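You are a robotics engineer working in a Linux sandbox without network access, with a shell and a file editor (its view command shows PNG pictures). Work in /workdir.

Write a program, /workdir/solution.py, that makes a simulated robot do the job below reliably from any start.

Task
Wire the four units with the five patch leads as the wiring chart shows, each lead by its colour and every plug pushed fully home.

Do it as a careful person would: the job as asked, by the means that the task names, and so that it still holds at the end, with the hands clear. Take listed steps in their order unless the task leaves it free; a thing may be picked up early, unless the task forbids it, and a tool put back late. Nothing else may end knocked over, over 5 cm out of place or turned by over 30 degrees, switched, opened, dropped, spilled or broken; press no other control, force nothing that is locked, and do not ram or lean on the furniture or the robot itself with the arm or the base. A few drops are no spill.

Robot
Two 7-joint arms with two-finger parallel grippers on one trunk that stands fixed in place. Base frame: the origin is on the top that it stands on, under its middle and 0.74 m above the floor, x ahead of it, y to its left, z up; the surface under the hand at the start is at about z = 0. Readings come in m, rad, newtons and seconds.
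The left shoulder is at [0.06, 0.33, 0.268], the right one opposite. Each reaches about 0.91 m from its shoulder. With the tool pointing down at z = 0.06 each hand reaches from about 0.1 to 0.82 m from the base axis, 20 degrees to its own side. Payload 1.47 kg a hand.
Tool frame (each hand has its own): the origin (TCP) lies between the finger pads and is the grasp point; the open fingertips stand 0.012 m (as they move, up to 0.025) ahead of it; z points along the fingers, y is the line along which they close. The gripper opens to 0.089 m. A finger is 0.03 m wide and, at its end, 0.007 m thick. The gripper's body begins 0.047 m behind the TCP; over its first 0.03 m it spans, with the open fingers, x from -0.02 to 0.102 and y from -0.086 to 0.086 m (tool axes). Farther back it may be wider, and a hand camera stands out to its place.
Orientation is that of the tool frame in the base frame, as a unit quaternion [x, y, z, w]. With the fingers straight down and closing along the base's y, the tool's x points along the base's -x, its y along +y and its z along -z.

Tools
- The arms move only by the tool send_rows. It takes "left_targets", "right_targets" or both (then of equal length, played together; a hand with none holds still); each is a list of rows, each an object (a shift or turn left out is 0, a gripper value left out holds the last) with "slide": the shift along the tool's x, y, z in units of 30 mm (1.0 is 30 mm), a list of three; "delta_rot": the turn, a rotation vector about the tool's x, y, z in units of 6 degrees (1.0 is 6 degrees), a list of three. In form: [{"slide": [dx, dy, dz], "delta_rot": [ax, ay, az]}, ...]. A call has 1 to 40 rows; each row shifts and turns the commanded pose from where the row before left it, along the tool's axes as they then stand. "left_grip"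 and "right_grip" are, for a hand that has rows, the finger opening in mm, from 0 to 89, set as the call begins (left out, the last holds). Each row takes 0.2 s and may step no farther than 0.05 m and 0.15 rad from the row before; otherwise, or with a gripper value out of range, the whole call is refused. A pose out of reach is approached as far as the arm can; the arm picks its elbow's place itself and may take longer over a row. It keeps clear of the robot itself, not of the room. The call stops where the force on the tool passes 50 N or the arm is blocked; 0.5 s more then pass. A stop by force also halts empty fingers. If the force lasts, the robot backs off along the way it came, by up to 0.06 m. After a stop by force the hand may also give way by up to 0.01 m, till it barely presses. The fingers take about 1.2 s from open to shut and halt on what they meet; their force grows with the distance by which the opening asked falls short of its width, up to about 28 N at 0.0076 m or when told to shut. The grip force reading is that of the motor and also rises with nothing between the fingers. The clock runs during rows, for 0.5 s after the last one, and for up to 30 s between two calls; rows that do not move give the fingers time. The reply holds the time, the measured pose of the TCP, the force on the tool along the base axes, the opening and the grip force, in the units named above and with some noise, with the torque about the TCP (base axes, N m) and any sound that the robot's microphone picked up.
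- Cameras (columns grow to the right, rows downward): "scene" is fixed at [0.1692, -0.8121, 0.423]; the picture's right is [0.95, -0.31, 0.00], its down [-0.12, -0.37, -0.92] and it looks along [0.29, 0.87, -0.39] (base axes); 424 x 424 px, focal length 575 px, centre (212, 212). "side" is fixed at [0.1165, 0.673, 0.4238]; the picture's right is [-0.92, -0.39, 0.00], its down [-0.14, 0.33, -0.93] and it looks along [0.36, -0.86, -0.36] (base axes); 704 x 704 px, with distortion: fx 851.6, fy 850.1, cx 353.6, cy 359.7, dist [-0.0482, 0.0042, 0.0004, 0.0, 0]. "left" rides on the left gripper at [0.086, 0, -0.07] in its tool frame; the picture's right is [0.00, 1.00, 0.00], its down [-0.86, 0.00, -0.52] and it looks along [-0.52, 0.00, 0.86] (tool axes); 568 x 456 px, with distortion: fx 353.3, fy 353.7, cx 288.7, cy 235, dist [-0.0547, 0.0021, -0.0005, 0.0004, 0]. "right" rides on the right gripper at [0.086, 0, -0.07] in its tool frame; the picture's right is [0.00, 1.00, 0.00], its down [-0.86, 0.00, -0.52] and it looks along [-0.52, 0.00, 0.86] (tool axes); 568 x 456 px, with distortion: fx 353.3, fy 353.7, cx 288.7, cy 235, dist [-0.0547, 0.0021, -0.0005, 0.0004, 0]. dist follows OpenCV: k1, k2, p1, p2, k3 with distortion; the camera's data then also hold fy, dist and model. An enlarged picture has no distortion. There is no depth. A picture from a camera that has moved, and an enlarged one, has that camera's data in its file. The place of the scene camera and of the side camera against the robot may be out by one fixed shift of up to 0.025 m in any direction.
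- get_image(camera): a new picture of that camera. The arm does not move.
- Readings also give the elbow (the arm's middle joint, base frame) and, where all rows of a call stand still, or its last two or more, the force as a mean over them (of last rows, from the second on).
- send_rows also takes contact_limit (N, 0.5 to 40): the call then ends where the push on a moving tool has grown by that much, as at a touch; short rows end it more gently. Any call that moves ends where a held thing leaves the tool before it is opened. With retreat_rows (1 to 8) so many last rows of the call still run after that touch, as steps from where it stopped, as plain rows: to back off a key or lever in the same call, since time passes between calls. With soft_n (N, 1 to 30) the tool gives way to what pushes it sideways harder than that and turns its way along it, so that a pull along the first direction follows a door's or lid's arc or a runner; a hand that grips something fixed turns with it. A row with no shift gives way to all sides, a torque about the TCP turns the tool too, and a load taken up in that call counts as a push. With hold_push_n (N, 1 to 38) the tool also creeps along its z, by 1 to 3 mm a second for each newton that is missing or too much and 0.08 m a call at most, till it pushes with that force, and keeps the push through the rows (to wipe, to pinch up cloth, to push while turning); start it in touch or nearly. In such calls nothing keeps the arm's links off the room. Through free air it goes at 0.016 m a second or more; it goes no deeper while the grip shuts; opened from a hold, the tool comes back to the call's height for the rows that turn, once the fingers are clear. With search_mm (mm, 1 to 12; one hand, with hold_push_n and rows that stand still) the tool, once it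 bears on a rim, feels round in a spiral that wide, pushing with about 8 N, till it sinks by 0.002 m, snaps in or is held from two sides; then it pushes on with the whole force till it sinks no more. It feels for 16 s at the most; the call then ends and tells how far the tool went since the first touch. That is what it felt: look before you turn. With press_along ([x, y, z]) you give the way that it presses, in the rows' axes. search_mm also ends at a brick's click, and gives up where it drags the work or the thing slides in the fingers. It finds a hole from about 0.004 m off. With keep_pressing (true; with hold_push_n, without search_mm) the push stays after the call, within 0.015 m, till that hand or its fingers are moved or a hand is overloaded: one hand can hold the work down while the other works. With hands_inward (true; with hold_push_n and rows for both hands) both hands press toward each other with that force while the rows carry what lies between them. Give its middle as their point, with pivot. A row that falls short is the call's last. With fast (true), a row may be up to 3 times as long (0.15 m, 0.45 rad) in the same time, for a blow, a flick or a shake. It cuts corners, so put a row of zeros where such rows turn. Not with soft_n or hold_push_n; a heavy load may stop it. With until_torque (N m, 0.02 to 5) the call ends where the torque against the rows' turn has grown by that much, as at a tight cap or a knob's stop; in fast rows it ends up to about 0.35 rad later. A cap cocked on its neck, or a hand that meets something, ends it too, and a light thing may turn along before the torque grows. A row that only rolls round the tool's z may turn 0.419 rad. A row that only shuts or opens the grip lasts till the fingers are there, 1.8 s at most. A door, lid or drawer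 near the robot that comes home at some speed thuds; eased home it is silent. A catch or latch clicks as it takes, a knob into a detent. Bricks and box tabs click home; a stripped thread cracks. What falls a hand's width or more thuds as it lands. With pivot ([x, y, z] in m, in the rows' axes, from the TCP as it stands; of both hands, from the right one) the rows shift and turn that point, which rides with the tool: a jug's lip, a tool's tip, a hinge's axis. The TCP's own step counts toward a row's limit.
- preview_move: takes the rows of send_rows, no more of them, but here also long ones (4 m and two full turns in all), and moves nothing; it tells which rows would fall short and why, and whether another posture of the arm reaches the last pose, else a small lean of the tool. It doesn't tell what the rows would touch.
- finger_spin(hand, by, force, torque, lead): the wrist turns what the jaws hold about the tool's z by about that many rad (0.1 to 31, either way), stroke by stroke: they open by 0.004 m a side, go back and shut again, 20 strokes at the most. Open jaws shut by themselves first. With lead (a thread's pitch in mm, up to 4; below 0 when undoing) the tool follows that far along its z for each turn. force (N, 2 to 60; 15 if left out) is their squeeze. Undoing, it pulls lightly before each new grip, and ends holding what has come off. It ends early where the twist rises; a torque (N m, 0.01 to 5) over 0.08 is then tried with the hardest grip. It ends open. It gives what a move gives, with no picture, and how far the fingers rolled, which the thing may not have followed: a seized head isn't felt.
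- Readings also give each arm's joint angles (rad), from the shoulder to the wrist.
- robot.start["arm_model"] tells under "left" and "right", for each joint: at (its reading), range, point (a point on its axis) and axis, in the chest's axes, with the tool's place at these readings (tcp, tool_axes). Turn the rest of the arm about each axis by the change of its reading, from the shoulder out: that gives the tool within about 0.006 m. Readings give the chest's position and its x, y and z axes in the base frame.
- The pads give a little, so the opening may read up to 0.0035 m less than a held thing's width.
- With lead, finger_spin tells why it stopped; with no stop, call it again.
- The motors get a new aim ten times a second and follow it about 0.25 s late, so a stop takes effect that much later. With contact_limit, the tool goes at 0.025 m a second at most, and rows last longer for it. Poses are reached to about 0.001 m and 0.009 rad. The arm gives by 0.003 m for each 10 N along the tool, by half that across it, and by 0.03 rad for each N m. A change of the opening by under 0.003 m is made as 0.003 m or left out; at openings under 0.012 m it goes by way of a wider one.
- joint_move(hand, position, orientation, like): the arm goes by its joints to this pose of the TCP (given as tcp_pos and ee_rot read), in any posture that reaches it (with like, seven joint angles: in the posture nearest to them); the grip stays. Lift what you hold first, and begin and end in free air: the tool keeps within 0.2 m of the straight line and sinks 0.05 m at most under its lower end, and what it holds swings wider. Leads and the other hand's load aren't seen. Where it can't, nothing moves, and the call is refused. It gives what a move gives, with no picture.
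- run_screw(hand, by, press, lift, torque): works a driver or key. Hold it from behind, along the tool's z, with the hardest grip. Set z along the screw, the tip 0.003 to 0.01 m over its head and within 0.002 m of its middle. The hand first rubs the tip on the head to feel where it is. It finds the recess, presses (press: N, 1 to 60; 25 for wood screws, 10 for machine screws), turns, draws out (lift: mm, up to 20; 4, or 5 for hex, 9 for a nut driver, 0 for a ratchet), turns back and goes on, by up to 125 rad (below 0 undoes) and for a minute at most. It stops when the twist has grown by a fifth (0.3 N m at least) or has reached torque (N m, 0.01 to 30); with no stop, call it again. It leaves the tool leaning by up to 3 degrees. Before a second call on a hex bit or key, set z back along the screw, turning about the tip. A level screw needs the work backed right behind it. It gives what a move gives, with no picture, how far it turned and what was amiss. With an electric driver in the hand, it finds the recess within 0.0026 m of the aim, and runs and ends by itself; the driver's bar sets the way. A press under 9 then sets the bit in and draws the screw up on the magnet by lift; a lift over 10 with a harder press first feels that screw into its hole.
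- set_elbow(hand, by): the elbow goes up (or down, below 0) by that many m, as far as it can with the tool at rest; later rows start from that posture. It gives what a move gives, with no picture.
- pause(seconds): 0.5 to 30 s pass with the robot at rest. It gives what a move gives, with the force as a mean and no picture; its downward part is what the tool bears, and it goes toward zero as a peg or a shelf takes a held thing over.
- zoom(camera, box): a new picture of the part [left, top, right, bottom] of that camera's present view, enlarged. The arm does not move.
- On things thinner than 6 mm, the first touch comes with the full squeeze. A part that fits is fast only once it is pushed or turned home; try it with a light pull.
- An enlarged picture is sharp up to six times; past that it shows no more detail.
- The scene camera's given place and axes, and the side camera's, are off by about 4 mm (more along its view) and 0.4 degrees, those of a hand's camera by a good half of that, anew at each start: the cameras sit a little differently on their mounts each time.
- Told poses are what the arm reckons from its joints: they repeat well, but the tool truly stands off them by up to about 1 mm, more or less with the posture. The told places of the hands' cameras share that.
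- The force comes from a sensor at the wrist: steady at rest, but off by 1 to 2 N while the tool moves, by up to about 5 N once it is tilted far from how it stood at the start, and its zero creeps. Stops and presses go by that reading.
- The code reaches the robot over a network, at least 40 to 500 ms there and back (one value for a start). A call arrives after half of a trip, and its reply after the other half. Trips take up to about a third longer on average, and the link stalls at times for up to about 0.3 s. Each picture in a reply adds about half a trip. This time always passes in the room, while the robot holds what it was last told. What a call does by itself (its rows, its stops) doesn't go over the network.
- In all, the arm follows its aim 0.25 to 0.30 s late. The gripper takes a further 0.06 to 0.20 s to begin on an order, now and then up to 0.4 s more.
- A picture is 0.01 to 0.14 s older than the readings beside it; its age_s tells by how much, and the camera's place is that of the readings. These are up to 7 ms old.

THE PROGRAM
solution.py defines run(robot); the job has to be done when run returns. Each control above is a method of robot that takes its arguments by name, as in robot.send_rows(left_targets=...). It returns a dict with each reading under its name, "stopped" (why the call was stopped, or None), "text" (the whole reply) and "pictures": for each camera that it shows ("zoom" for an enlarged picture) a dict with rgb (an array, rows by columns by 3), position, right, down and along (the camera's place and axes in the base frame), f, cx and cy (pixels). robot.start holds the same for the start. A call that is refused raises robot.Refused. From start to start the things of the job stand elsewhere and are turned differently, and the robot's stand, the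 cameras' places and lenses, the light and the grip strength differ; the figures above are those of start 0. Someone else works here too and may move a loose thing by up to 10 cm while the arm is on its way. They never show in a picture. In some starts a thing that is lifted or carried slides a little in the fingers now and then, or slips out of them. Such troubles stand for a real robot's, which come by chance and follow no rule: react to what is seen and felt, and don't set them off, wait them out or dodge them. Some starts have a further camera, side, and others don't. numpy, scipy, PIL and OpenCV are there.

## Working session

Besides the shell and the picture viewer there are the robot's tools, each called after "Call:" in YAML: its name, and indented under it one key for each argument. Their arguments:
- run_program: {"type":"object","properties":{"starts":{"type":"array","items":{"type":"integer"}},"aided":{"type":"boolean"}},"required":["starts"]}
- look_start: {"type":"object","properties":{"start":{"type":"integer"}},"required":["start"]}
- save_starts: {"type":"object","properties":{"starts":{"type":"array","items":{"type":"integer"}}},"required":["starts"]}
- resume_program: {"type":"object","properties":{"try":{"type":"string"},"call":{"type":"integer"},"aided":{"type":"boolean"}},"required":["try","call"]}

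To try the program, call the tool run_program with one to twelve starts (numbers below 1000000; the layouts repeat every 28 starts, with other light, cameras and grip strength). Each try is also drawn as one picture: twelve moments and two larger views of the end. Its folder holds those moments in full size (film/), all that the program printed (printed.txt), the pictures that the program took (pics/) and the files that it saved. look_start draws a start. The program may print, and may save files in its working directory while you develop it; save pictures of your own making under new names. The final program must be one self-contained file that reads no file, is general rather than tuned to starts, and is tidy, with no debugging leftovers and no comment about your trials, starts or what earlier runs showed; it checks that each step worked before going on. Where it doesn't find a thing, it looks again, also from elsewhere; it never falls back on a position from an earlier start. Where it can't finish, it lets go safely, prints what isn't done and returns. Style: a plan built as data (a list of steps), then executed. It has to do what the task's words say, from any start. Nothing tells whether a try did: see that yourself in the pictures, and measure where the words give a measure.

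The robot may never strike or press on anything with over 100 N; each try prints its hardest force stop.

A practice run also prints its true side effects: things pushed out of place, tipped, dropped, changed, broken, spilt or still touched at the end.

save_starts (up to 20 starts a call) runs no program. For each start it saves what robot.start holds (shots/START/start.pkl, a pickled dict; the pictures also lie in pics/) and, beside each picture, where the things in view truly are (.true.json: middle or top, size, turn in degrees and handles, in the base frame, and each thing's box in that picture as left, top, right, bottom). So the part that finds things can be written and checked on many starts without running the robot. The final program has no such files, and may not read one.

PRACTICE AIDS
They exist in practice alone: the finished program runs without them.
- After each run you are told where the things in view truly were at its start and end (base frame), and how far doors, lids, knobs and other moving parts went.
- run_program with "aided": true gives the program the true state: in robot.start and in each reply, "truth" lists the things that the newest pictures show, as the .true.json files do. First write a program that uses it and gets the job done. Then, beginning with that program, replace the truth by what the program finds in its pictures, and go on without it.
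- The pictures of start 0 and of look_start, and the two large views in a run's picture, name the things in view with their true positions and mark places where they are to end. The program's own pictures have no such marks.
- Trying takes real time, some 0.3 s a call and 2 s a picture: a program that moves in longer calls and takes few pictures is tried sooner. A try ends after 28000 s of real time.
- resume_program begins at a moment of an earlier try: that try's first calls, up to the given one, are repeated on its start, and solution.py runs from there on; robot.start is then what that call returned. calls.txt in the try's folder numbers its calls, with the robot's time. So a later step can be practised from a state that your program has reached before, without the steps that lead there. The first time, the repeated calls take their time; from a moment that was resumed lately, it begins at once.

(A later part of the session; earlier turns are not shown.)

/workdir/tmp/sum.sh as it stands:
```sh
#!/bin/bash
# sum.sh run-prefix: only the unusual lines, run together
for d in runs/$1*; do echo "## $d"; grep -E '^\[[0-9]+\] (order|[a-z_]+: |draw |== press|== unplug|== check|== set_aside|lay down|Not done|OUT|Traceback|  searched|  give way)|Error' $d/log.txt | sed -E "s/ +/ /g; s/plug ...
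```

Call:
run_program:
  starts: [255,283,311,339,246,250,224,225,244,245,236,237]

```text
start 255: the program ran to its end; ended at 892 s after 337 calls; force stops 0; side effects: none; picture: runs/034_start255/film.png
truly, at the start (base frame, m): orange patch lead middle [0.269, 0.114, 0.004]; orange patch plug middle [0.387, 0.089, 0.007], turned -117.0 degrees; orange patch plug middle [0.354, 0.032, 0.007], turned -118.0 degrees; green patch lead middle [0.241, -0.146, 0.008]; green patch plug middle [0.343, -0.17, 0.008], turned -120.0 degrees; green patch plug middle [0.353, -0.19, 0.007], turned -100.0 degrees; yellow patch lead middle [0.26, 0.167, 0.004]; yellow patch plug middle [0.373, 0.205, 0.007], turned -89.0 degrees; yellow patch plug middle [0.374, 0.138, 0.007], turned -88.0 degrees; blue patch lead middle [0.145, -0.189, 0.004]; blue patch plug middle [0.255, -0.133, 0.007], turned -78.0 degrees; blue patch plug middle [0.262, -0.224, 0.007], turned -92.0 degrees; red patch lead middle [0.246, -0.083, 0.003]; red patch plug middle [0.345, -0.018, 0.007], turned -72.0 degrees; red patch plug middle [0.365, -0.08, 0.007], turned -74.0 degrees; wiring chart middle [0.647, -0.05, 0.148], turned -90.0 degrees
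truly, at the end (base frame, m): orange patch lead middle [0.344, 0.145, 0.024]; orange patch plug middle [0.45, 0.108, 0.036], turned -90.0 degrees; orange patch plug middle [0.45, 0.178, 0.036], turned -64.0 degrees; green patch lead middle [0.341, 0.008, 0.014]; green patch plug middle [0.45, 0.064, 0.036], turned -90.0 degrees; green patch plug middle [0.45, -0.044, 0.036], turned -90.0 degrees; yellow patch lead middle [0.351, -0.089, 0.02]; yellow patch plug middle [0.451, -0.196, 0.036], turned 90.0 degrees; yellow patch plug middle [0.45, 0.02, 0.036], turned 90.0 degrees; blue patch lead middle [0.342, -0.163, 0.025]; blue patch plug middle [0.451, -0.24, 0.036], turned 90.0 degrees; blue patch plug middle [0.451, -0.088, 0.036], turned 111.0 degrees; red patch lead middle [0.343, -0.209, 0.015]; red patch plug middle [0.451, -0.132, 0.036], turned -90.0 degrees; red patch plug middle [0.451, -0.284, 0.036], turned -90.0 degrees; brass thumb nut middle [0.297, 0.379, 0.009], turned -90.0 degrees
[335] == retire  1 883.8
[337] real 1256 cpu 34 pictures 93

start 283: the program ran to its end; ended at 1166 s after 380 calls; force stops 0; side effects: none; picture: runs/034_start283/film.png
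truly, at the start (base frame, m): orange patch lead middle [0.269, 0.114, 0.004]; orange patch plug middle [0.387, 0.089, 0.007], turned -117.0 degrees; orange patch plug middle [0.354, 0.032, 0.007], turned -118.0 degrees; green patch lead middle [0.241, -0.146, 0.008]; green patch plug middle [0.343, -0.17, 0.008], turned -120.0 degrees; green patch plug middle [0.353, -0.19, 0.007], turned -100.0 degrees; yellow patch lead middle [0.26, 0.167, 0.004]; yellow patch plug middle [0.373, 0.205, 0.007], turned -89.0 degrees; yellow patch plug middle [0.374, 0.138, 0.007], turned -88.0 degrees; blue patch lead middle [0.145, -0.189, 0.004]; blue patch plug middle [0.255, -0.133, 0.007], turned -78.0 degrees; blue patch plug middle [0.262, -0.224, 0.007], turned -92.0 degrees; red patch lead middle [0.246, -0.083, 0.003]; red patch plug middle [0.345, -0.018, 0.007], turned -72.0 degrees; red patch plug middle [0.365, -0.08, 0.007], turned -74.0 degrees; wiring chart middle [0.647, -0.05, 0.148], turned -90.0 degrees
truly, at the end (base frame, m): orange patch lead middle [0.351, 0.121, 0.016]; orange patch plug middle [0.45, 0.108, 0.036], turned -90.0 degrees; orange patch plug middle [0.45, 0.178, 0.036], turned -90.0 degrees; green patch lead middle [0.341, 0.008, 0.014]; green patch plug middle [0.45, 0.064, 0.036], turned -90.0 degrees; green patch plug middle [0.45, -0.044, 0.036], turned -90.0 degrees; yellow patch lead middle [0.379, -0.084, 0.031]; yellow patch plug middle [0.45, 0.02, 0.036], turned -89.0 degrees; yellow patch plug middle [0.45, -0.196, 0.036], turned -75.0 degrees; blue patch lead middle [0.345, -0.169, 0.028]; blue patch plug middle [0.451, -0.24, 0.036], turned 90.0 degrees; blue patch plug middle [0.45, -0.088, 0.036], turned -90.0 degrees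; red patch lead middle [0.343, -0.206, 0.016]; red patch plug middle [0.45, -0.132, 0.036], turned -90.0 degrees; red patch plug middle [0.451, -0.284, 0.036], turned -90.0 degrees; brass thumb nut middle [0.297, 0.379, 0.009], turned -90.0 degrees
[378] == retire  1 1155.9
[380] real 1568 cpu 43 pictures 107

start 311: the program ran to its end; ended at 1117 s after 377 calls; force stops 0; side effects: none; picture: runs/034_start311/film.png
truly, at the start (base frame, m): orange patch lead middle [0.269, 0.114, 0.004]; orange patch plug middle [0.387, 0.089, 0.007], turned -117.0 degrees; orange patch plug middle [0.354, 0.032, 0.007], turned -118.0 degrees; green patch lead middle [0.241, -0.146, 0.008]; green patch plug middle [0.343, -0.17, 0.008], turned -120.0 degrees; green patch plug middle [0.353, -0.19, 0.007], turned -100.0 degrees; yellow patch lead middle [0.26, 0.167, 0.004]; yellow patch plug middle [0.373, 0.205, 0.007], turned -89.0 degrees; yellow patch plug middle [0.374, 0.138, 0.007], turned -88.0 degrees; blue patch lead middle [0.145, -0.189, 0.004]; blue patch plug middle [0.255, -0.133, 0.007], turned -78.0 degrees; blue patch plug middle [0.262, -0.224, 0.007], turned -92.0 degrees; red patch lead middle [0.246, -0.083, 0.003]; red patch plug middle [0.345, -0.018, 0.007], turned -72.0 degrees; red patch plug middle [0.365, -0.08, 0.007], turned -74.0 degrees; wiring chart middle [0.647, -0.05, 0.148], turned -90.0 degrees
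truly, at the end (base frame, m): orange patch lead middle [0.354, 0.121, 0.014]; orange patch plug middle [0.45, 0.108, 0.036], turned -90.0 degrees; orange patch plug middle [0.45, 0.178, 0.036], turned -90.0 degrees; green patch lead middle [0.34, 0.015, 0.017]; green patch plug middle [0.45, 0.064, 0.036], turned -90.0 degrees; green patch plug middle [0.45, -0.044, 0.036], turned -90.0 degrees; yellow patch lead middle [0.369, -0.089, 0.03]; yellow patch plug middle [0.449, 0.02, 0.036], turned 90.0 degrees; yellow patch plug middle [0.451, -0.196, 0.036], turned 90.0 degrees; blue patch lead middle [0.343, -0.168, 0.017]; blue patch plug middle [0.45, -0.088, 0.036], turned -82.0 degrees; blue patch plug middle [0.45, -0.24, 0.036], turned -90.0 degrees; red patch lead middle [0.343, -0.208, 0.018]; red patch plug middle [0.451, -0.132, 0.036], turned -90.0 degrees; red patch plug middle [0.451, -0.284, 0.036], turned -90.0 degrees; brass thumb nut middle [0.297, 0.379, 0.009], turned -90.0 degrees
[375] == retire  1 1107.5
[377] real 1411 cpu 42 pictures 105

start 339: the program ran to its end; ended at 953 s after 332 calls; force stops 0; side effects: none; picture: runs/034_start339/film.png
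truly, at the start (base frame, m): orange patch lead middle [0.269, 0.114, 0.004]; orange patch plug middle [0.387, 0.089, 0.007], turned -117.0 degrees; orange patch plug middle [0.354, 0.032, 0.007], turned -118.0 degrees; green patch lead middle [0.241, -0.146, 0.008]; green patch plug middle [0.343, -0.17, 0.008], turned -120.0 degrees; green patch plug middle [0.353, -0.19, 0.007], turned -100.0 degrees; yellow patch lead middle [0.26, 0.167, 0.004]; yellow patch plug middle [0.373, 0.205, 0.007], turned -89.0 degrees; yellow patch plug middle [0.374, 0.138, 0.007], turned -88.0 degrees; blue patch lead middle [0.145, -0.189, 0.004]; blue patch plug middle [0.255, -0.133, 0.007], turned -78.0 degrees; blue patch plug middle [0.262, -0.224, 0.007], turned -92.0 degrees; red patch lead middle [0.246, -0.083, 0.003]; red patch plug middle [0.345, -0.018, 0.007], turned -72.0 degrees; red patch plug middle [0.365, -0.08, 0.007], turned -74.0 degrees; small parts carton middle [0.575, 0.258, 0.045], turned -88.0 degrees
truly, at the end (base frame, m): orange patch lead middle [0.348, 0.146, 0.014]; orange patch plug middle [0.45, 0.108, 0.036], turned -90.0 degrees; orange patch plug middle [0.45, 0.178, 0.036], turned -90.0 degrees; green patch lead middle [0.341, 0.009, 0.014]; green patch plug middle [0.45, 0.064, 0.036], turned -90.0 degrees; green patch plug middle [0.45, -0.044, 0.036], turned -90.0 degrees; yellow patch lead middle [0.351, -0.09, 0.02]; yellow patch plug middle [0.451, -0.196, 0.036], turned 90.0 degrees; yellow patch plug middle [0.45, 0.02, 0.036], turned 90.0 degrees; blue patch lead middle [0.342, -0.162, 0.018]; blue patch plug middle [0.45, -0.088, 0.036], turned -90.0 degrees; blue patch plug middle [0.451, -0.24, 0.036], turned -90.0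 degrees; red patch lead middle [0.343, -0.209, 0.016]; red patch plug middle [0.451, -0.132, 0.036], turned -90.0 degrees; red patch plug middle [0.451, -0.284, 0.036], turned -90.0 degrees; brass thumb nut middle [0.297, 0.379, 0.009], turned -90.0 degrees
[330] == retire  1 944.0
[332] real 1340 cpu 40 pictures 97

start 246: the program ran to its end; ended at 826 s after 320 calls; force stops 0; side effects: none; picture: runs/034_start246/film.png
truly, at the start (base frame, m): orange patch lead middle [0.294, 0.051, 0.003]; orange patch plug middle [0.408, 0.096, 0.007], turned -83.0 degrees; orange patch plug middle [0.408, 0.031, 0.007], turned -85.0 degrees; green patch lead middle [0.244, -0.12, 0.004]; green patch plug middle [0.362, -0.129, 0.007], turned -110.0 degrees; green patch plug middle [0.339, -0.19, 0.007], turned -112.0 degrees; yellow patch lead middle [0.217, 0.107, 0.003]; yellow patch plug middle [0.302, 0.189, 0.007], turned -62.0 degrees; yellow patch plug middle [0.333, 0.131, 0.007], turned -62.0 degrees; blue patch lead middle [0.266, -0.204, 0.003]; blue patch plug middle [0.378, -0.244, 0.007], turned -126.0 degrees; blue patch plug middle [0.34, -0.298, 0.007], turned -126.0 degrees; red patch lead middle [0.266, -0.048, 0.004]; red patch plug middle [0.37, -0.013, 0.007], turned -91.0 degrees; red patch plug middle [0.389, -0.075, 0.007], turned -93.0 degrees; small parts carton middle [0.575, 0.258, 0.045], turned -88.0 degrees
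truly, at the end (base frame, m): orange patch lead middle [0.34, 0.141, 0.017]; orange patch plug middle [0.45, 0.178, 0.036], turned -90.0 degrees; orange patch plug middle [0.45, 0.108, 0.036], turned -90.0 degrees; green patch lead middle [0.34, 0.015, 0.016]; green patch plug middle [0.45, 0.064, 0.036], turned -90.0 degrees; green patch plug middle [0.45, -0.044, 0.036], turned -90.0 degrees; yellow patch lead middle [0.35, -0.087, 0.019]; yellow patch plug middle [0.45, 0.02, 0.036], turned -90.0 degrees; yellow patch plug middle [0.451, -0.196, 0.036], turned -90.0 degrees; blue patch lead middle [0.343, -0.16, 0.019]; blue patch plug middle [0.451, -0.088, 0.036], turned -90.0 degrees; blue patch plug middle [0.45, -0.24, 0.036], turned -90.0 degrees; red patch lead middle [0.343, -0.207, 0.015]; red patch plug middle [0.45, -0.132, 0.036], turned -90.0 degrees; red patch plug middle [0.451, -0.284, 0.036], turned -90.0 degrees; brass thumb nut middle [0.297, 0.379, 0.009], turned -90.0 degrees
[318] == retire  1 817.5
[320] real 1168 cpu 32 pictures 88

start 250: the program ran to its end; ended at 738 s after 306 calls; force stops 0; side effects: none; picture: runs/034_start250/film.png
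truly, at the start (base frame, m): orange patch lead middle [0.299, 0.049, 0.003]; orange patch plug middle [0.405, 0.089, 0.007], turned -77.0 degrees; orange patch plug middle [0.419, 0.025, 0.007], turned -78.0 degrees; green patch lead middle [0.261, -0.121, 0.003]; green patch plug middle [0.38, -0.118, 0.007], turned -104.0 degrees; green patch plug middle [0.362, -0.182, 0.007], turned -105.0 degrees; yellow patch lead middle [0.319, 0.167, 0.003]; yellow patch plug middle [0.411, 0.242, 0.007], turned -67.0 degrees; yellow patch plug middle [0.437, 0.182, 0.007], turned -67.0 degrees; blue patch lead middle [0.265, -0.259, 0.003]; blue patch plug middle [0.379, -0.225, 0.007], turned -90.0 degrees; blue patch plug middle [0.379, -0.291, 0.007], turned -90.0 degrees; red patch lead middle [0.25, -0.051, 0.004]; red patch plug middle [0.344, 0.01, 0.007], turned -71.0 degrees; red patch plug middle [0.363, -0.016, 0.007], turned -61.0 degrees; wiring chart middle [0.645, -0.019, 0.148], turned -91.0 degrees
truly, at the end (base frame, m): orange patch lead middle [0.341, 0.161, 0.016]; orange patch plug middle [0.45, 0.178, 0.036], turned -90.0 degrees; orange patch plug middle [0.45, 0.108, 0.036], turned -90.0 degrees; green patch lead middle [0.34, 0.011, 0.015]; green patch plug middle [0.45, 0.064, 0.036], turned -90.0 degrees; green patch plug middle [0.45, -0.044, 0.036], turned -90.0 degrees; yellow patch lead middle [0.35, -0.086, 0.019]; yellow patch plug middle [0.45, 0.02, 0.036], turned -90.0 degrees; yellow patch plug middle [0.451, -0.196, 0.036], turned -90.0 degrees; blue patch lead middle [0.343, -0.163, 0.016]; blue patch plug middle [0.451, -0.088, 0.036], turned -90.0 degrees; blue patch plug middle [0.451, -0.24, 0.036], turned -90.0 degrees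; red patch lead middle [0.343, -0.206, 0.018]; red patch plug middle [0.451, -0.132, 0.036], turned -90.0 degrees; red patch plug middle [0.451, -0.284, 0.036], turned -90.0 degrees; brass thumb nut middle [0.297, 0.379, 0.009], turned -90.0 degrees
[304] == retire  1 730.2
[306] real 1125 cpu 30 pictures 86

start 224: the program ran to its end; ended at 1021 s after 371 calls; force stops 0; side effects: none; picture: runs/034_start224/film.png
truly, at the start (base frame, m): orange patch lead middle [0.298, 0.093, 0.003]; orange patch plug middle [0.419, 0.118, 0.007], turned -104.0 degrees; orange patch plug middle [0.403, 0.054, 0.007], turned -104.0 degrees; green patch lead middle [0.254, -0.092, 0.003]; green patch plug middle [0.368, -0.124, 0.007], turned -122.0 degrees; green patch plug middle [0.333, -0.18, 0.007], turned -122.0 degrees; yellow patch lead middle [0.238, 0.158, 0.003]; yellow patch plug middle [0.349, 0.201, 0.007], turned -85.0 degrees; yellow patch plug middle [0.355, 0.135, 0.007], turned -85.0 degrees; blue patch lead middle [0.27, -0.319, 0.003]; blue patch plug middle [0.374, -0.262, 0.007], turned -77.0 degrees; blue patch plug middle [0.389, -0.326, 0.007], turned -77.0 degrees; red patch lead middle [0.318, -0.121, 0.009]; red patch plug middle [0.409, -0.046, 0.007], turned -67.0 degrees; red patch plug middle [0.434, -0.107, 0.007], turned -67.0 degrees; small parts carton middle [0.575, 0.258, 0.045], turned -88.0 degrees
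truly, at the end (base frame, m): orange patch lead middle [0.341, 0.13, 0.015]; orange patch plug middle [0.45, 0.178, 0.036], turned -90.0 degrees; orange patch plug middle [0.45, 0.108, 0.036], turned -90.0 degrees; green patch lead middle [0.355, -0.002, 0.02]; green patch plug middle [0.45, -0.044, 0.036], turned -90.0 degrees; green patch plug middle [0.45, 0.064, 0.036], turned -125.0 degrees; yellow patch lead middle [0.351, -0.084, 0.016]; yellow patch plug middle [0.45, 0.02, 0.036], turned -90.0 degrees; yellow patch plug middle [0.451, -0.196, 0.036], turned -90.0 degrees; blue patch lead middle [0.343, -0.166, 0.018]; blue patch plug middle [0.451, -0.088, 0.036], turned -90.0 degrees; blue patch plug middle [0.451, -0.24, 0.036], turned -90.0 degrees; red patch lead middle [0.343, -0.21, 0.019]; red patch plug middle [0.451, -0.132, 0.036], turned -90.0 degrees; red patch plug middle [0.451, -0.284, 0.036], turned -90.0 degrees; brass thumb nut middle [0.297, 0.379, 0.009], turned -90.0 degrees
[369] == retire  1 1013.0
[371] real 1389 cpu 39 pictures 102

start 225: the program ran to its end; ended at 777 s after 310 calls; force stops 0; side effects: none; picture: runs/034_start225/film.png
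truly, at the start (base frame, m): orange patch lead middle [0.303, 0.066, 0.003]; orange patch plug middle [0.414, 0.109, 0.007], turned -85.0 degrees; orange patch plug middle [0.42, 0.044, 0.007], turned -84.0 degrees; green patch lead middle [0.306, -0.158, 0.004]; green patch plug middle [0.419, -0.122, 0.007], turned -89.0 degrees; green patch plug middle [0.42, -0.188, 0.007], turned -89.0 degrees; yellow patch lead middle [0.389, 0.222, 0.005]; yellow patch plug middle [0.476, 0.288, 0.007], turned -57.0 degrees; yellow patch plug middle [0.512, 0.233, 0.007], turned -57.0 degrees; blue patch lead middle [0.211, -0.178, 0.003]; blue patch plug middle [0.329, -0.165, 0.007], turned -100.0 degrees; blue patch plug middle [0.318, -0.23, 0.007], turned -100.0 degrees; red patch lead middle [0.226, 0.055, 0.004]; red patch plug middle [0.35, 0.048, 0.007], turned -105.0 degrees; red patch plug middle [0.319, -0.007, 0.007], turned -104.0 degrees; wiring chart middle [0.645, -0.016, 0.148], turned -92.0 degrees
truly, at the end (base frame, m): orange patch lead middle [0.339, 0.147, 0.016]; orange patch plug middle [0.45, 0.178, 0.036], turned -90.0 degrees; orange patch plug middle [0.45, 0.108, 0.036], turned -90.0 degrees; green patch lead middle [0.34, 0.007, 0.016]; green patch plug middle [0.45, 0.064, 0.036], turned -90.0 degrees; green patch plug middle [0.45, -0.044, 0.036], turned -90.0 degrees; yellow patch lead middle [0.352, -0.076, 0.022]; yellow patch plug middle [0.45, 0.02, 0.036], turned -90.0 degrees; yellow patch plug middle [0.451, -0.196, 0.036], turned -90.0 degrees; blue patch lead middle [0.343, -0.165, 0.016]; blue patch plug middle [0.45, -0.088, 0.036], turned -90.0 degrees; blue patch plug middle [0.451, -0.24, 0.036], turned -90.0 degrees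; red patch lead middle [0.343, -0.206, 0.017]; red patch plug middle [0.451, -0.132, 0.036], turned -90.0 degrees; red patch plug middle [0.451, -0.284, 0.036], turned -90.0 degrees; brass thumb nut middle [0.297, 0.379, 0.009], turned -90.0 degrees
[308] == retire  1 768.5
[310] real 1126 cpu 29 pictures 86

start 244: the program ran to its end; ended at 886 s after 335 calls; force stops 0; side effects: none; picture: runs/034_start244/film.png
truly, at the start (base frame, m): orange patch lead middle [0.281, 0.079, 0.003]; orange patch plug middle [0.399, 0.087, 0.007], turned -103.0 degrees; orange patch plug middle [0.385, 0.022, 0.007], turned -103.0 degrees; green patch lead middle [0.197, -0.155, 0.003]; green patch plug middle [0.317, -0.134, 0.007], turned -93.0 degrees; green patch plug middle [0.304, -0.192, 0.007], turned -86.0 degrees; yellow patch lead middle [0.243, 0.183, 0.003]; yellow patch plug middle [0.358, 0.213, 0.007], turned -92.0 degrees; yellow patch plug middle [0.356, 0.147, 0.007], turned -92.0 degrees; blue patch lead middle [0.274, -0.246, 0.004]; blue patch plug middle [0.388, -0.272, 0.007], turned -119.0 degrees; blue patch plug middle [0.36, -0.331, 0.007], turned -118.0 degrees; red patch lead middle [0.327, -0.022, 0.003]; red patch plug middle [0.438, -0.064, 0.007], turned -127.0 degrees; red patch plug middle [0.399, -0.117, 0.007], turned -127.0 degrees; small parts carton middle [0.575, 0.258, 0.045], turned -88.0 degrees
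truly, at the end (base frame, m): orange patch lead middle [0.339, 0.145, 0.016]; orange patch plug middle [0.45, 0.178, 0.036], turned -90.0 degrees; orange patch plug middle [0.45, 0.108, 0.036], turned -90.0 degrees; green patch lead middle [0.355, -0.005, 0.021]; green patch plug middle [0.45, -0.044, 0.036], turned -90.0 degrees; green patch plug middle [0.45, 0.064, 0.036], turned -101.0 degrees; yellow patch lead middle [0.352, -0.087, 0.017]; yellow patch plug middle [0.45, 0.02, 0.036], turned -90.0 degrees; yellow patch plug middle [0.45, -0.196, 0.036], turned -90.0 degrees; blue patch lead middle [0.343, -0.159, 0.02]; blue patch plug middle [0.45, -0.088, 0.036], turned -90.0 degrees; blue patch plug middle [0.45, -0.24, 0.036], turned -90.0 degrees; red patch lead middle [0.343, -0.207, 0.016]; red patch plug middle [0.45, -0.132, 0.036], turned -90.0 degrees; red patch plug middle [0.45, -0.284, 0.036], turned -90.0 degrees; brass thumb nut middle [0.297, 0.379, 0.009], turned -90.0 degrees
[333] == retire  1 878.5
[335] real 1154 cpu 33 pictures 93

start 245: the program ran to its end; ended at 877 s after 335 calls; force stops 0; side effects: none; picture: runs/034_start245/film.png
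truly, at the start (base frame, m): orange patch lead middle [0.313, 0.074, 0.003]; orange patch plug middle [0.429, 0.1, 0.007], turned -94.0 degrees; orange patch plug middle [0.425, 0.034, 0.007], turned -94.0 degrees; green patch lead middle [0.205, -0.128, 0.004]; green patch plug middle [0.299, -0.056, 0.007], turned -69.0 degrees; green patch plug middle [0.324, -0.118, 0.007], turned -69.0 degrees; yellow patch lead middle [0.271, 0.208, 0.003]; yellow patch plug middle [0.377, 0.263, 0.007], turned -79.0 degrees; yellow patch plug middle [0.39, 0.199, 0.007], turned -79.0 degrees; blue patch lead middle [0.319, -0.255, 0.003]; blue patch plug middle [0.43, -0.214, 0.007], turned -86.0 degrees; blue patch plug middle [0.435, -0.28, 0.007], turned -86.0 degrees; red patch lead middle [0.281, -0.07, 0.003]; red patch plug middle [0.396, -0.039, 0.007], turned -91.0 degrees; red patch plug middle [0.394, -0.105, 0.007], turned -91.0 degrees; small parts carton middle [0.575, 0.258, 0.045], turned -88.0 degrees
truly, at the end (base frame, m): orange patch lead middle [0.339, 0.141, 0.017]; orange patch plug middle [0.45, 0.178, 0.036], turned -90.0 degrees; orange patch plug middle [0.45, 0.108, 0.036], turned -90.0 degrees; green patch lead middle [0.341, 0.005, 0.014]; green patch plug middle [0.45, 0.064, 0.036], turned -90.0 degrees; green patch plug middle [0.45, -0.044, 0.036], turned -90.0 degrees; yellow patch lead middle [0.351, -0.087, 0.019]; yellow patch plug middle [0.45, 0.02, 0.036], turned -90.0 degrees; yellow patch plug middle [0.451, -0.196, 0.036], turned -90.0 degrees; blue patch lead middle [0.343, -0.162, 0.017]; blue patch plug middle [0.451, -0.088, 0.036], turned -90.0 degrees; blue patch plug middle [0.451, -0.24, 0.036], turned -90.0 degrees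; red patch lead middle [0.344, -0.207, 0.015]; red patch plug middle [0.451, -0.132, 0.036], turned -90.0 degrees; red patch plug middle [0.451, -0.284, 0.036], turned -90.0 degrees; brass thumb nut middle [0.297, 0.379, 0.009], turned -90.0 degrees
[333] == retire  1 868.8
[335] real 1161 cpu 32 pictures 91

start 236: the program ran to its end; ended at 832 s after 322 calls; force stops 0; side effects: none; picture: runs/034_start236/film.png
truly, at the start (base frame, m): orange patch lead middle [0.3, 0.114, 0.004]; orange patch plug middle [0.433, 0.106, 0.007], turned -105.0 degrees; orange patch plug middle [0.373, 0.029, 0.007], turned -113.0 degrees; green patch lead middle [0.29, -0.162, 0.004]; green patch plug middle [0.402, -0.12, 0.007], turned -82.0 degrees; green patch plug middle [0.406, -0.176, 0.007], turned -82.0 degrees; yellow patch lead middle [0.322, 0.246, 0.003]; yellow patch plug middle [0.439, 0.227, 0.007], turned -116.0 degrees; yellow patch plug middle [0.411, 0.167, 0.007], turned -116.0 degrees; blue patch lead middle [0.32, -0.242, 0.003]; blue patch plug middle [0.438, -0.262, 0.007], turned -115.0 degrees; blue patch plug middle [0.408, -0.322, 0.007], turned -117.0 degrees; red patch lead middle [0.233, 0.051, 0.003]; red patch plug middle [0.35, 0.069, 0.007], turned -102.0 degrees; red patch plug middle [0.342, 0.0, 0.007], turned -98.0 degrees; wiring chart middle [0.647, -0.05, 0.148], turned -90.0 degrees
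truly, at the end (base frame, m): orange patch lead middle [0.339, 0.144, 0.017]; orange patch plug middle [0.45, 0.178, 0.036], turned -90.0 degrees; orange patch plug middle [0.45, 0.108, 0.036], turned -90.0 degrees; green patch lead middle [0.34, 0.011, 0.016]; green patch plug middle [0.45, 0.064, 0.036], turned -90.0 degrees; green patch plug middle [0.45, -0.044, 0.036], turned -90.0 degrees; yellow patch lead middle [0.35, -0.087, 0.019]; yellow patch plug middle [0.45, 0.02, 0.036], turned -90.0 degrees; yellow patch plug middle [0.451, -0.196, 0.036], turned -90.0 degrees; blue patch lead middle [0.343, -0.166, 0.016]; blue patch plug middle [0.451, -0.088, 0.036], turned -90.0 degrees; blue patch plug middle [0.451, -0.24, 0.036], turned -90.0 degrees; red patch lead middle [0.343, -0.21, 0.016]; red patch plug middle [0.451, -0.132, 0.036], turned -90.0 degrees; red patch plug middle [0.451, -0.284, 0.036], turned -90.0 degrees; brass thumb nut middle [0.297, 0.379, 0.009], turned -90.0 degrees
[320] == retire  1 822.9
[322] real 1133 cpu 32 pictures 86

start 237: the program ran to its end; ended at 900 s after 326 calls; force stops 0; side effects: none; picture: runs/034_start237/film.png
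truly, at the start (base frame, m): orange patch lead middle [0.317, 0.021, 0.003]; orange patch plug middle [0.402, 0.104, 0.007], turned -61.0 degrees; orange patch plug middle [0.433, 0.046, 0.007], turned -61.0 degrees; green patch lead middle [0.155, -0.125, 0.003]; green patch plug middle [0.25, -0.054, 0.007], turned -70.0 degrees; green patch plug middle [0.273, -0.116, 0.007], turned -70.0 degrees; yellow patch lead middle [0.212, 0.192, 0.003]; yellow patch plug middle [0.329, 0.214, 0.007], turned -96.0 degrees; yellow patch plug middle [0.322, 0.148, 0.007], turned -96.0 degrees; blue patch lead middle [0.314, -0.349, 0.003]; blue patch plug middle [0.404, -0.272, 0.007], turned -66.0 degrees; blue patch plug middle [0.431, -0.332, 0.007], turned -66.0 degrees; red patch lead middle [0.273, -0.031, 0.007]; red patch plug middle [0.391, -0.025, 0.007], turned -105.0 degrees; red patch plug middle [0.374, -0.089, 0.007], turned -105.0 degrees; small parts carton middle [0.575, 0.258, 0.045], turned -88.0 degrees
truly, at the end (base frame, m): orange patch lead middle [0.339, 0.147, 0.016]; orange patch plug middle [0.45, 0.178, 0.036], turned -90.0 degrees; orange patch plug middle [0.45, 0.108, 0.036], turned -90.0 degrees; green patch lead middle [0.34, 0.012, 0.017]; green patch plug middle [0.45, 0.064, 0.036], turned -90.0 degrees; green patch plug middle [0.45, -0.044, 0.036], turned -90.0 degrees; yellow patch lead middle [0.351, -0.089, 0.018]; yellow patch plug middle [0.45, 0.02, 0.036], turned -90.0 degrees; yellow patch plug middle [0.45, -0.196, 0.036], turned -90.0 degrees; blue patch lead middle [0.343, -0.166, 0.015]; blue patch plug middle [0.45, -0.088, 0.036], turned -90.0 degrees; blue patch plug middle [0.45, -0.24, 0.036], turned -90.0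 degrees; red patch lead middle [0.343, -0.207, 0.019]; red patch plug middle [0.45, -0.132, 0.036], turned -90.0 degrees; red patch plug middle [0.45, -0.284, 0.036], turned -90.0 degrees; brass thumb nut middle [0.297, 0.379, 0.009], turned -90.0 degrees
[324] == retire  1 890.6
[326] real 1143 cpu 32 pictures 90
```

```bash
cd /workdir; tmp/sum.sh 034 80 | cut -c1-900
```

```text
## runs/034_start224
[39] order green red yellow orange blue 1.4 over ['rg', 'yo'] crossed ['rg', 'og; [128] == unplug 6 1 342.2; [230] searched 10.9; [345] == check 1 969.9; 
## runs/034_start225
[39] order blue red orange green yellow 1.3 over ['ro', 'gb'] crossed ['gb', 'gr; [287] == check 1 745.8; 
## runs/034_start236
[39] order orange green blue red yellow 1.0 over ['or', 'gb'] crossed ['yo', 'rg; [296] == check 1 787.2; 
## runs/034_start237
[39] order blue red yellow orange green 0.6 over ['ro', 'rg'] crossed ['rb', 'oy; [303] == check 1 859.5; 
## runs/034_start244
[39] order orange green red yellow blue 1.8 over ['gb', 'bg'] crossed ['yo', 'rg; [135] green plug has shifted too far in fingers; [308] == check 1 832.5; 
## runs/034_start245
[39] order orange green red blue yellow 0.6 over ['gr'] crossed ['rg', 'br']; [81] searched 10.2; [133] green plug lies oddly in fingers; [201] searched 10.9; [312] == check 1 842.8; 
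## runs/034_start246
[39] order red green yellow orange blue 2.2 over ['rg', 'gb'] crossed ['gr', 'br; [294] == check 1 777.5; 
## runs/034_start250
[39] order orange green blue red yellow 1.1 over ['rg'] crossed ['yo', 'rg']; [125] searched 10.0; [283] == check 1 708.6; 
## runs/034_start255
[39] order orange green red yellow blue 2.6 over ['oy', 'yo', 'gr', 'bg'] crosse; [113] green plug lies oddly in fingers; [314] == check 1 858.7; 
## runs/034_start283
[39] order orange green red yellow blue 2.6 over ['oy', 'yo', 'gr', 'bg'] crosse; [116] green plug lies oddly in fingers; [249] yellow plug does not go home; [336] fingers do not get to blue plug: stopped in row 16 (right hand): force on ; [357] == check 1 1124.4; 
## runs/034_start311
[39] order orange blue red green yellow 2.9 over ['oy', 'yo', 'gr', 'br', 'bg'] ; [300] fingers do not get to yellow plug: stopped in row 19 (right hand): force o; [344] searched 10.8; [354] == check 1 1074.0; 
## runs/034_start339
[39] order orange green red yellow blue 2.6 over ['oy', 'yo', 'gr', 'bg'] crosse; [111] green plug lies oddly in fingers; [309] == check 1 914.7; 
```

```bash
cd /workdir; ls; ls runs | tail -30; grep -n -i -E "snap|depth|yellow" runs/034_start311/log.txt | head -60
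```

```text
base.py
build.sh
pics
runs
shots
solution.py
src
start0
tmp
031_start221
031_start223
032_start174
032_start221
032_start223
032_start58
033_start221
033_start223
033_start226
033_start227
033_start228
033_start229
033_start230
033_start231
033_start232
033_start233
033_start234
033_start235
034_start224
034_start225
034_start236
034_start237
034_start244
034_start245
034_start246
034_start250
034_start255
034_start283
034_start311
034_start339
9:[39] order orange blue red green yellow 2.9 over ['oy', 'yo', 'gr', 'br', 'bg'] crossed ['yo', 'gb', 'gr']
19:[57]   pushed 21 left -1.1 [-0.1 -0.2 -1.5] snap stopped in row 13 
30:[79]   pushed 21 left -2.5 [-0.7  0.2  0.4] snap stopped in row 13 
53:[140]   pushed 21 left -2.0 [-1.4 -0.3 -0.8] snap stopped in row 14 
64:[164]   pushed 21 left -1.9 [-1.1 -0.4 -0.1] snap stopped in row 15 
79:[198]   pushed 21 left -1.3 [-0.7 -0.3 -0.6] snap stopped in row 14 
90:[221]   pushed 21 left -1.3 [-0.6  0.3 -0.4] snap stopped in row 13 
109:[261]   pushed 21 left -0.9 [-0.8 -0.9 -0.2] snap stopped in row 15 
120:[284]   pushed 21 left -1.4 [-1.4 -0.7 -0.5] snap stopped in row 15 
125:[293] == plug_in yellow 1 885.9
127:[299] take yellow [400.8 186.9   7. ] 15 pitch -0 again [-1.   0.1  0. ] 1.00
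129:[300] plug_in: the fingers do not get to the yellow plug: stopped in row 19 (right hand): the force on the tool changed by as much as was asked; the commanded pose now lies on the row's line, as far along as the tool got
130:[301] == plug_in yellow 2 910.7
132:[307] take yellow [365.8 214.8   7. ] 67 pitch 6 again [0.5 1.  0. ] 1.00
139:[321]   pushed 21 left -0.7 [ 4.4  2.6 -3.6] snap stopped in row 13 
143:[330] == plug_in yellow 3 1011.1
145:[336] take yellow [284.8 -89.8   6. ] -94 pitch -2 again [1.4 0.  0. ] 0.98
152:[346]   pushed 26 left -3.0 [-0.1  0.1 -2.7] snap stopped in row 13 
156:[354] == plug_in yellow 4 1074.0
```

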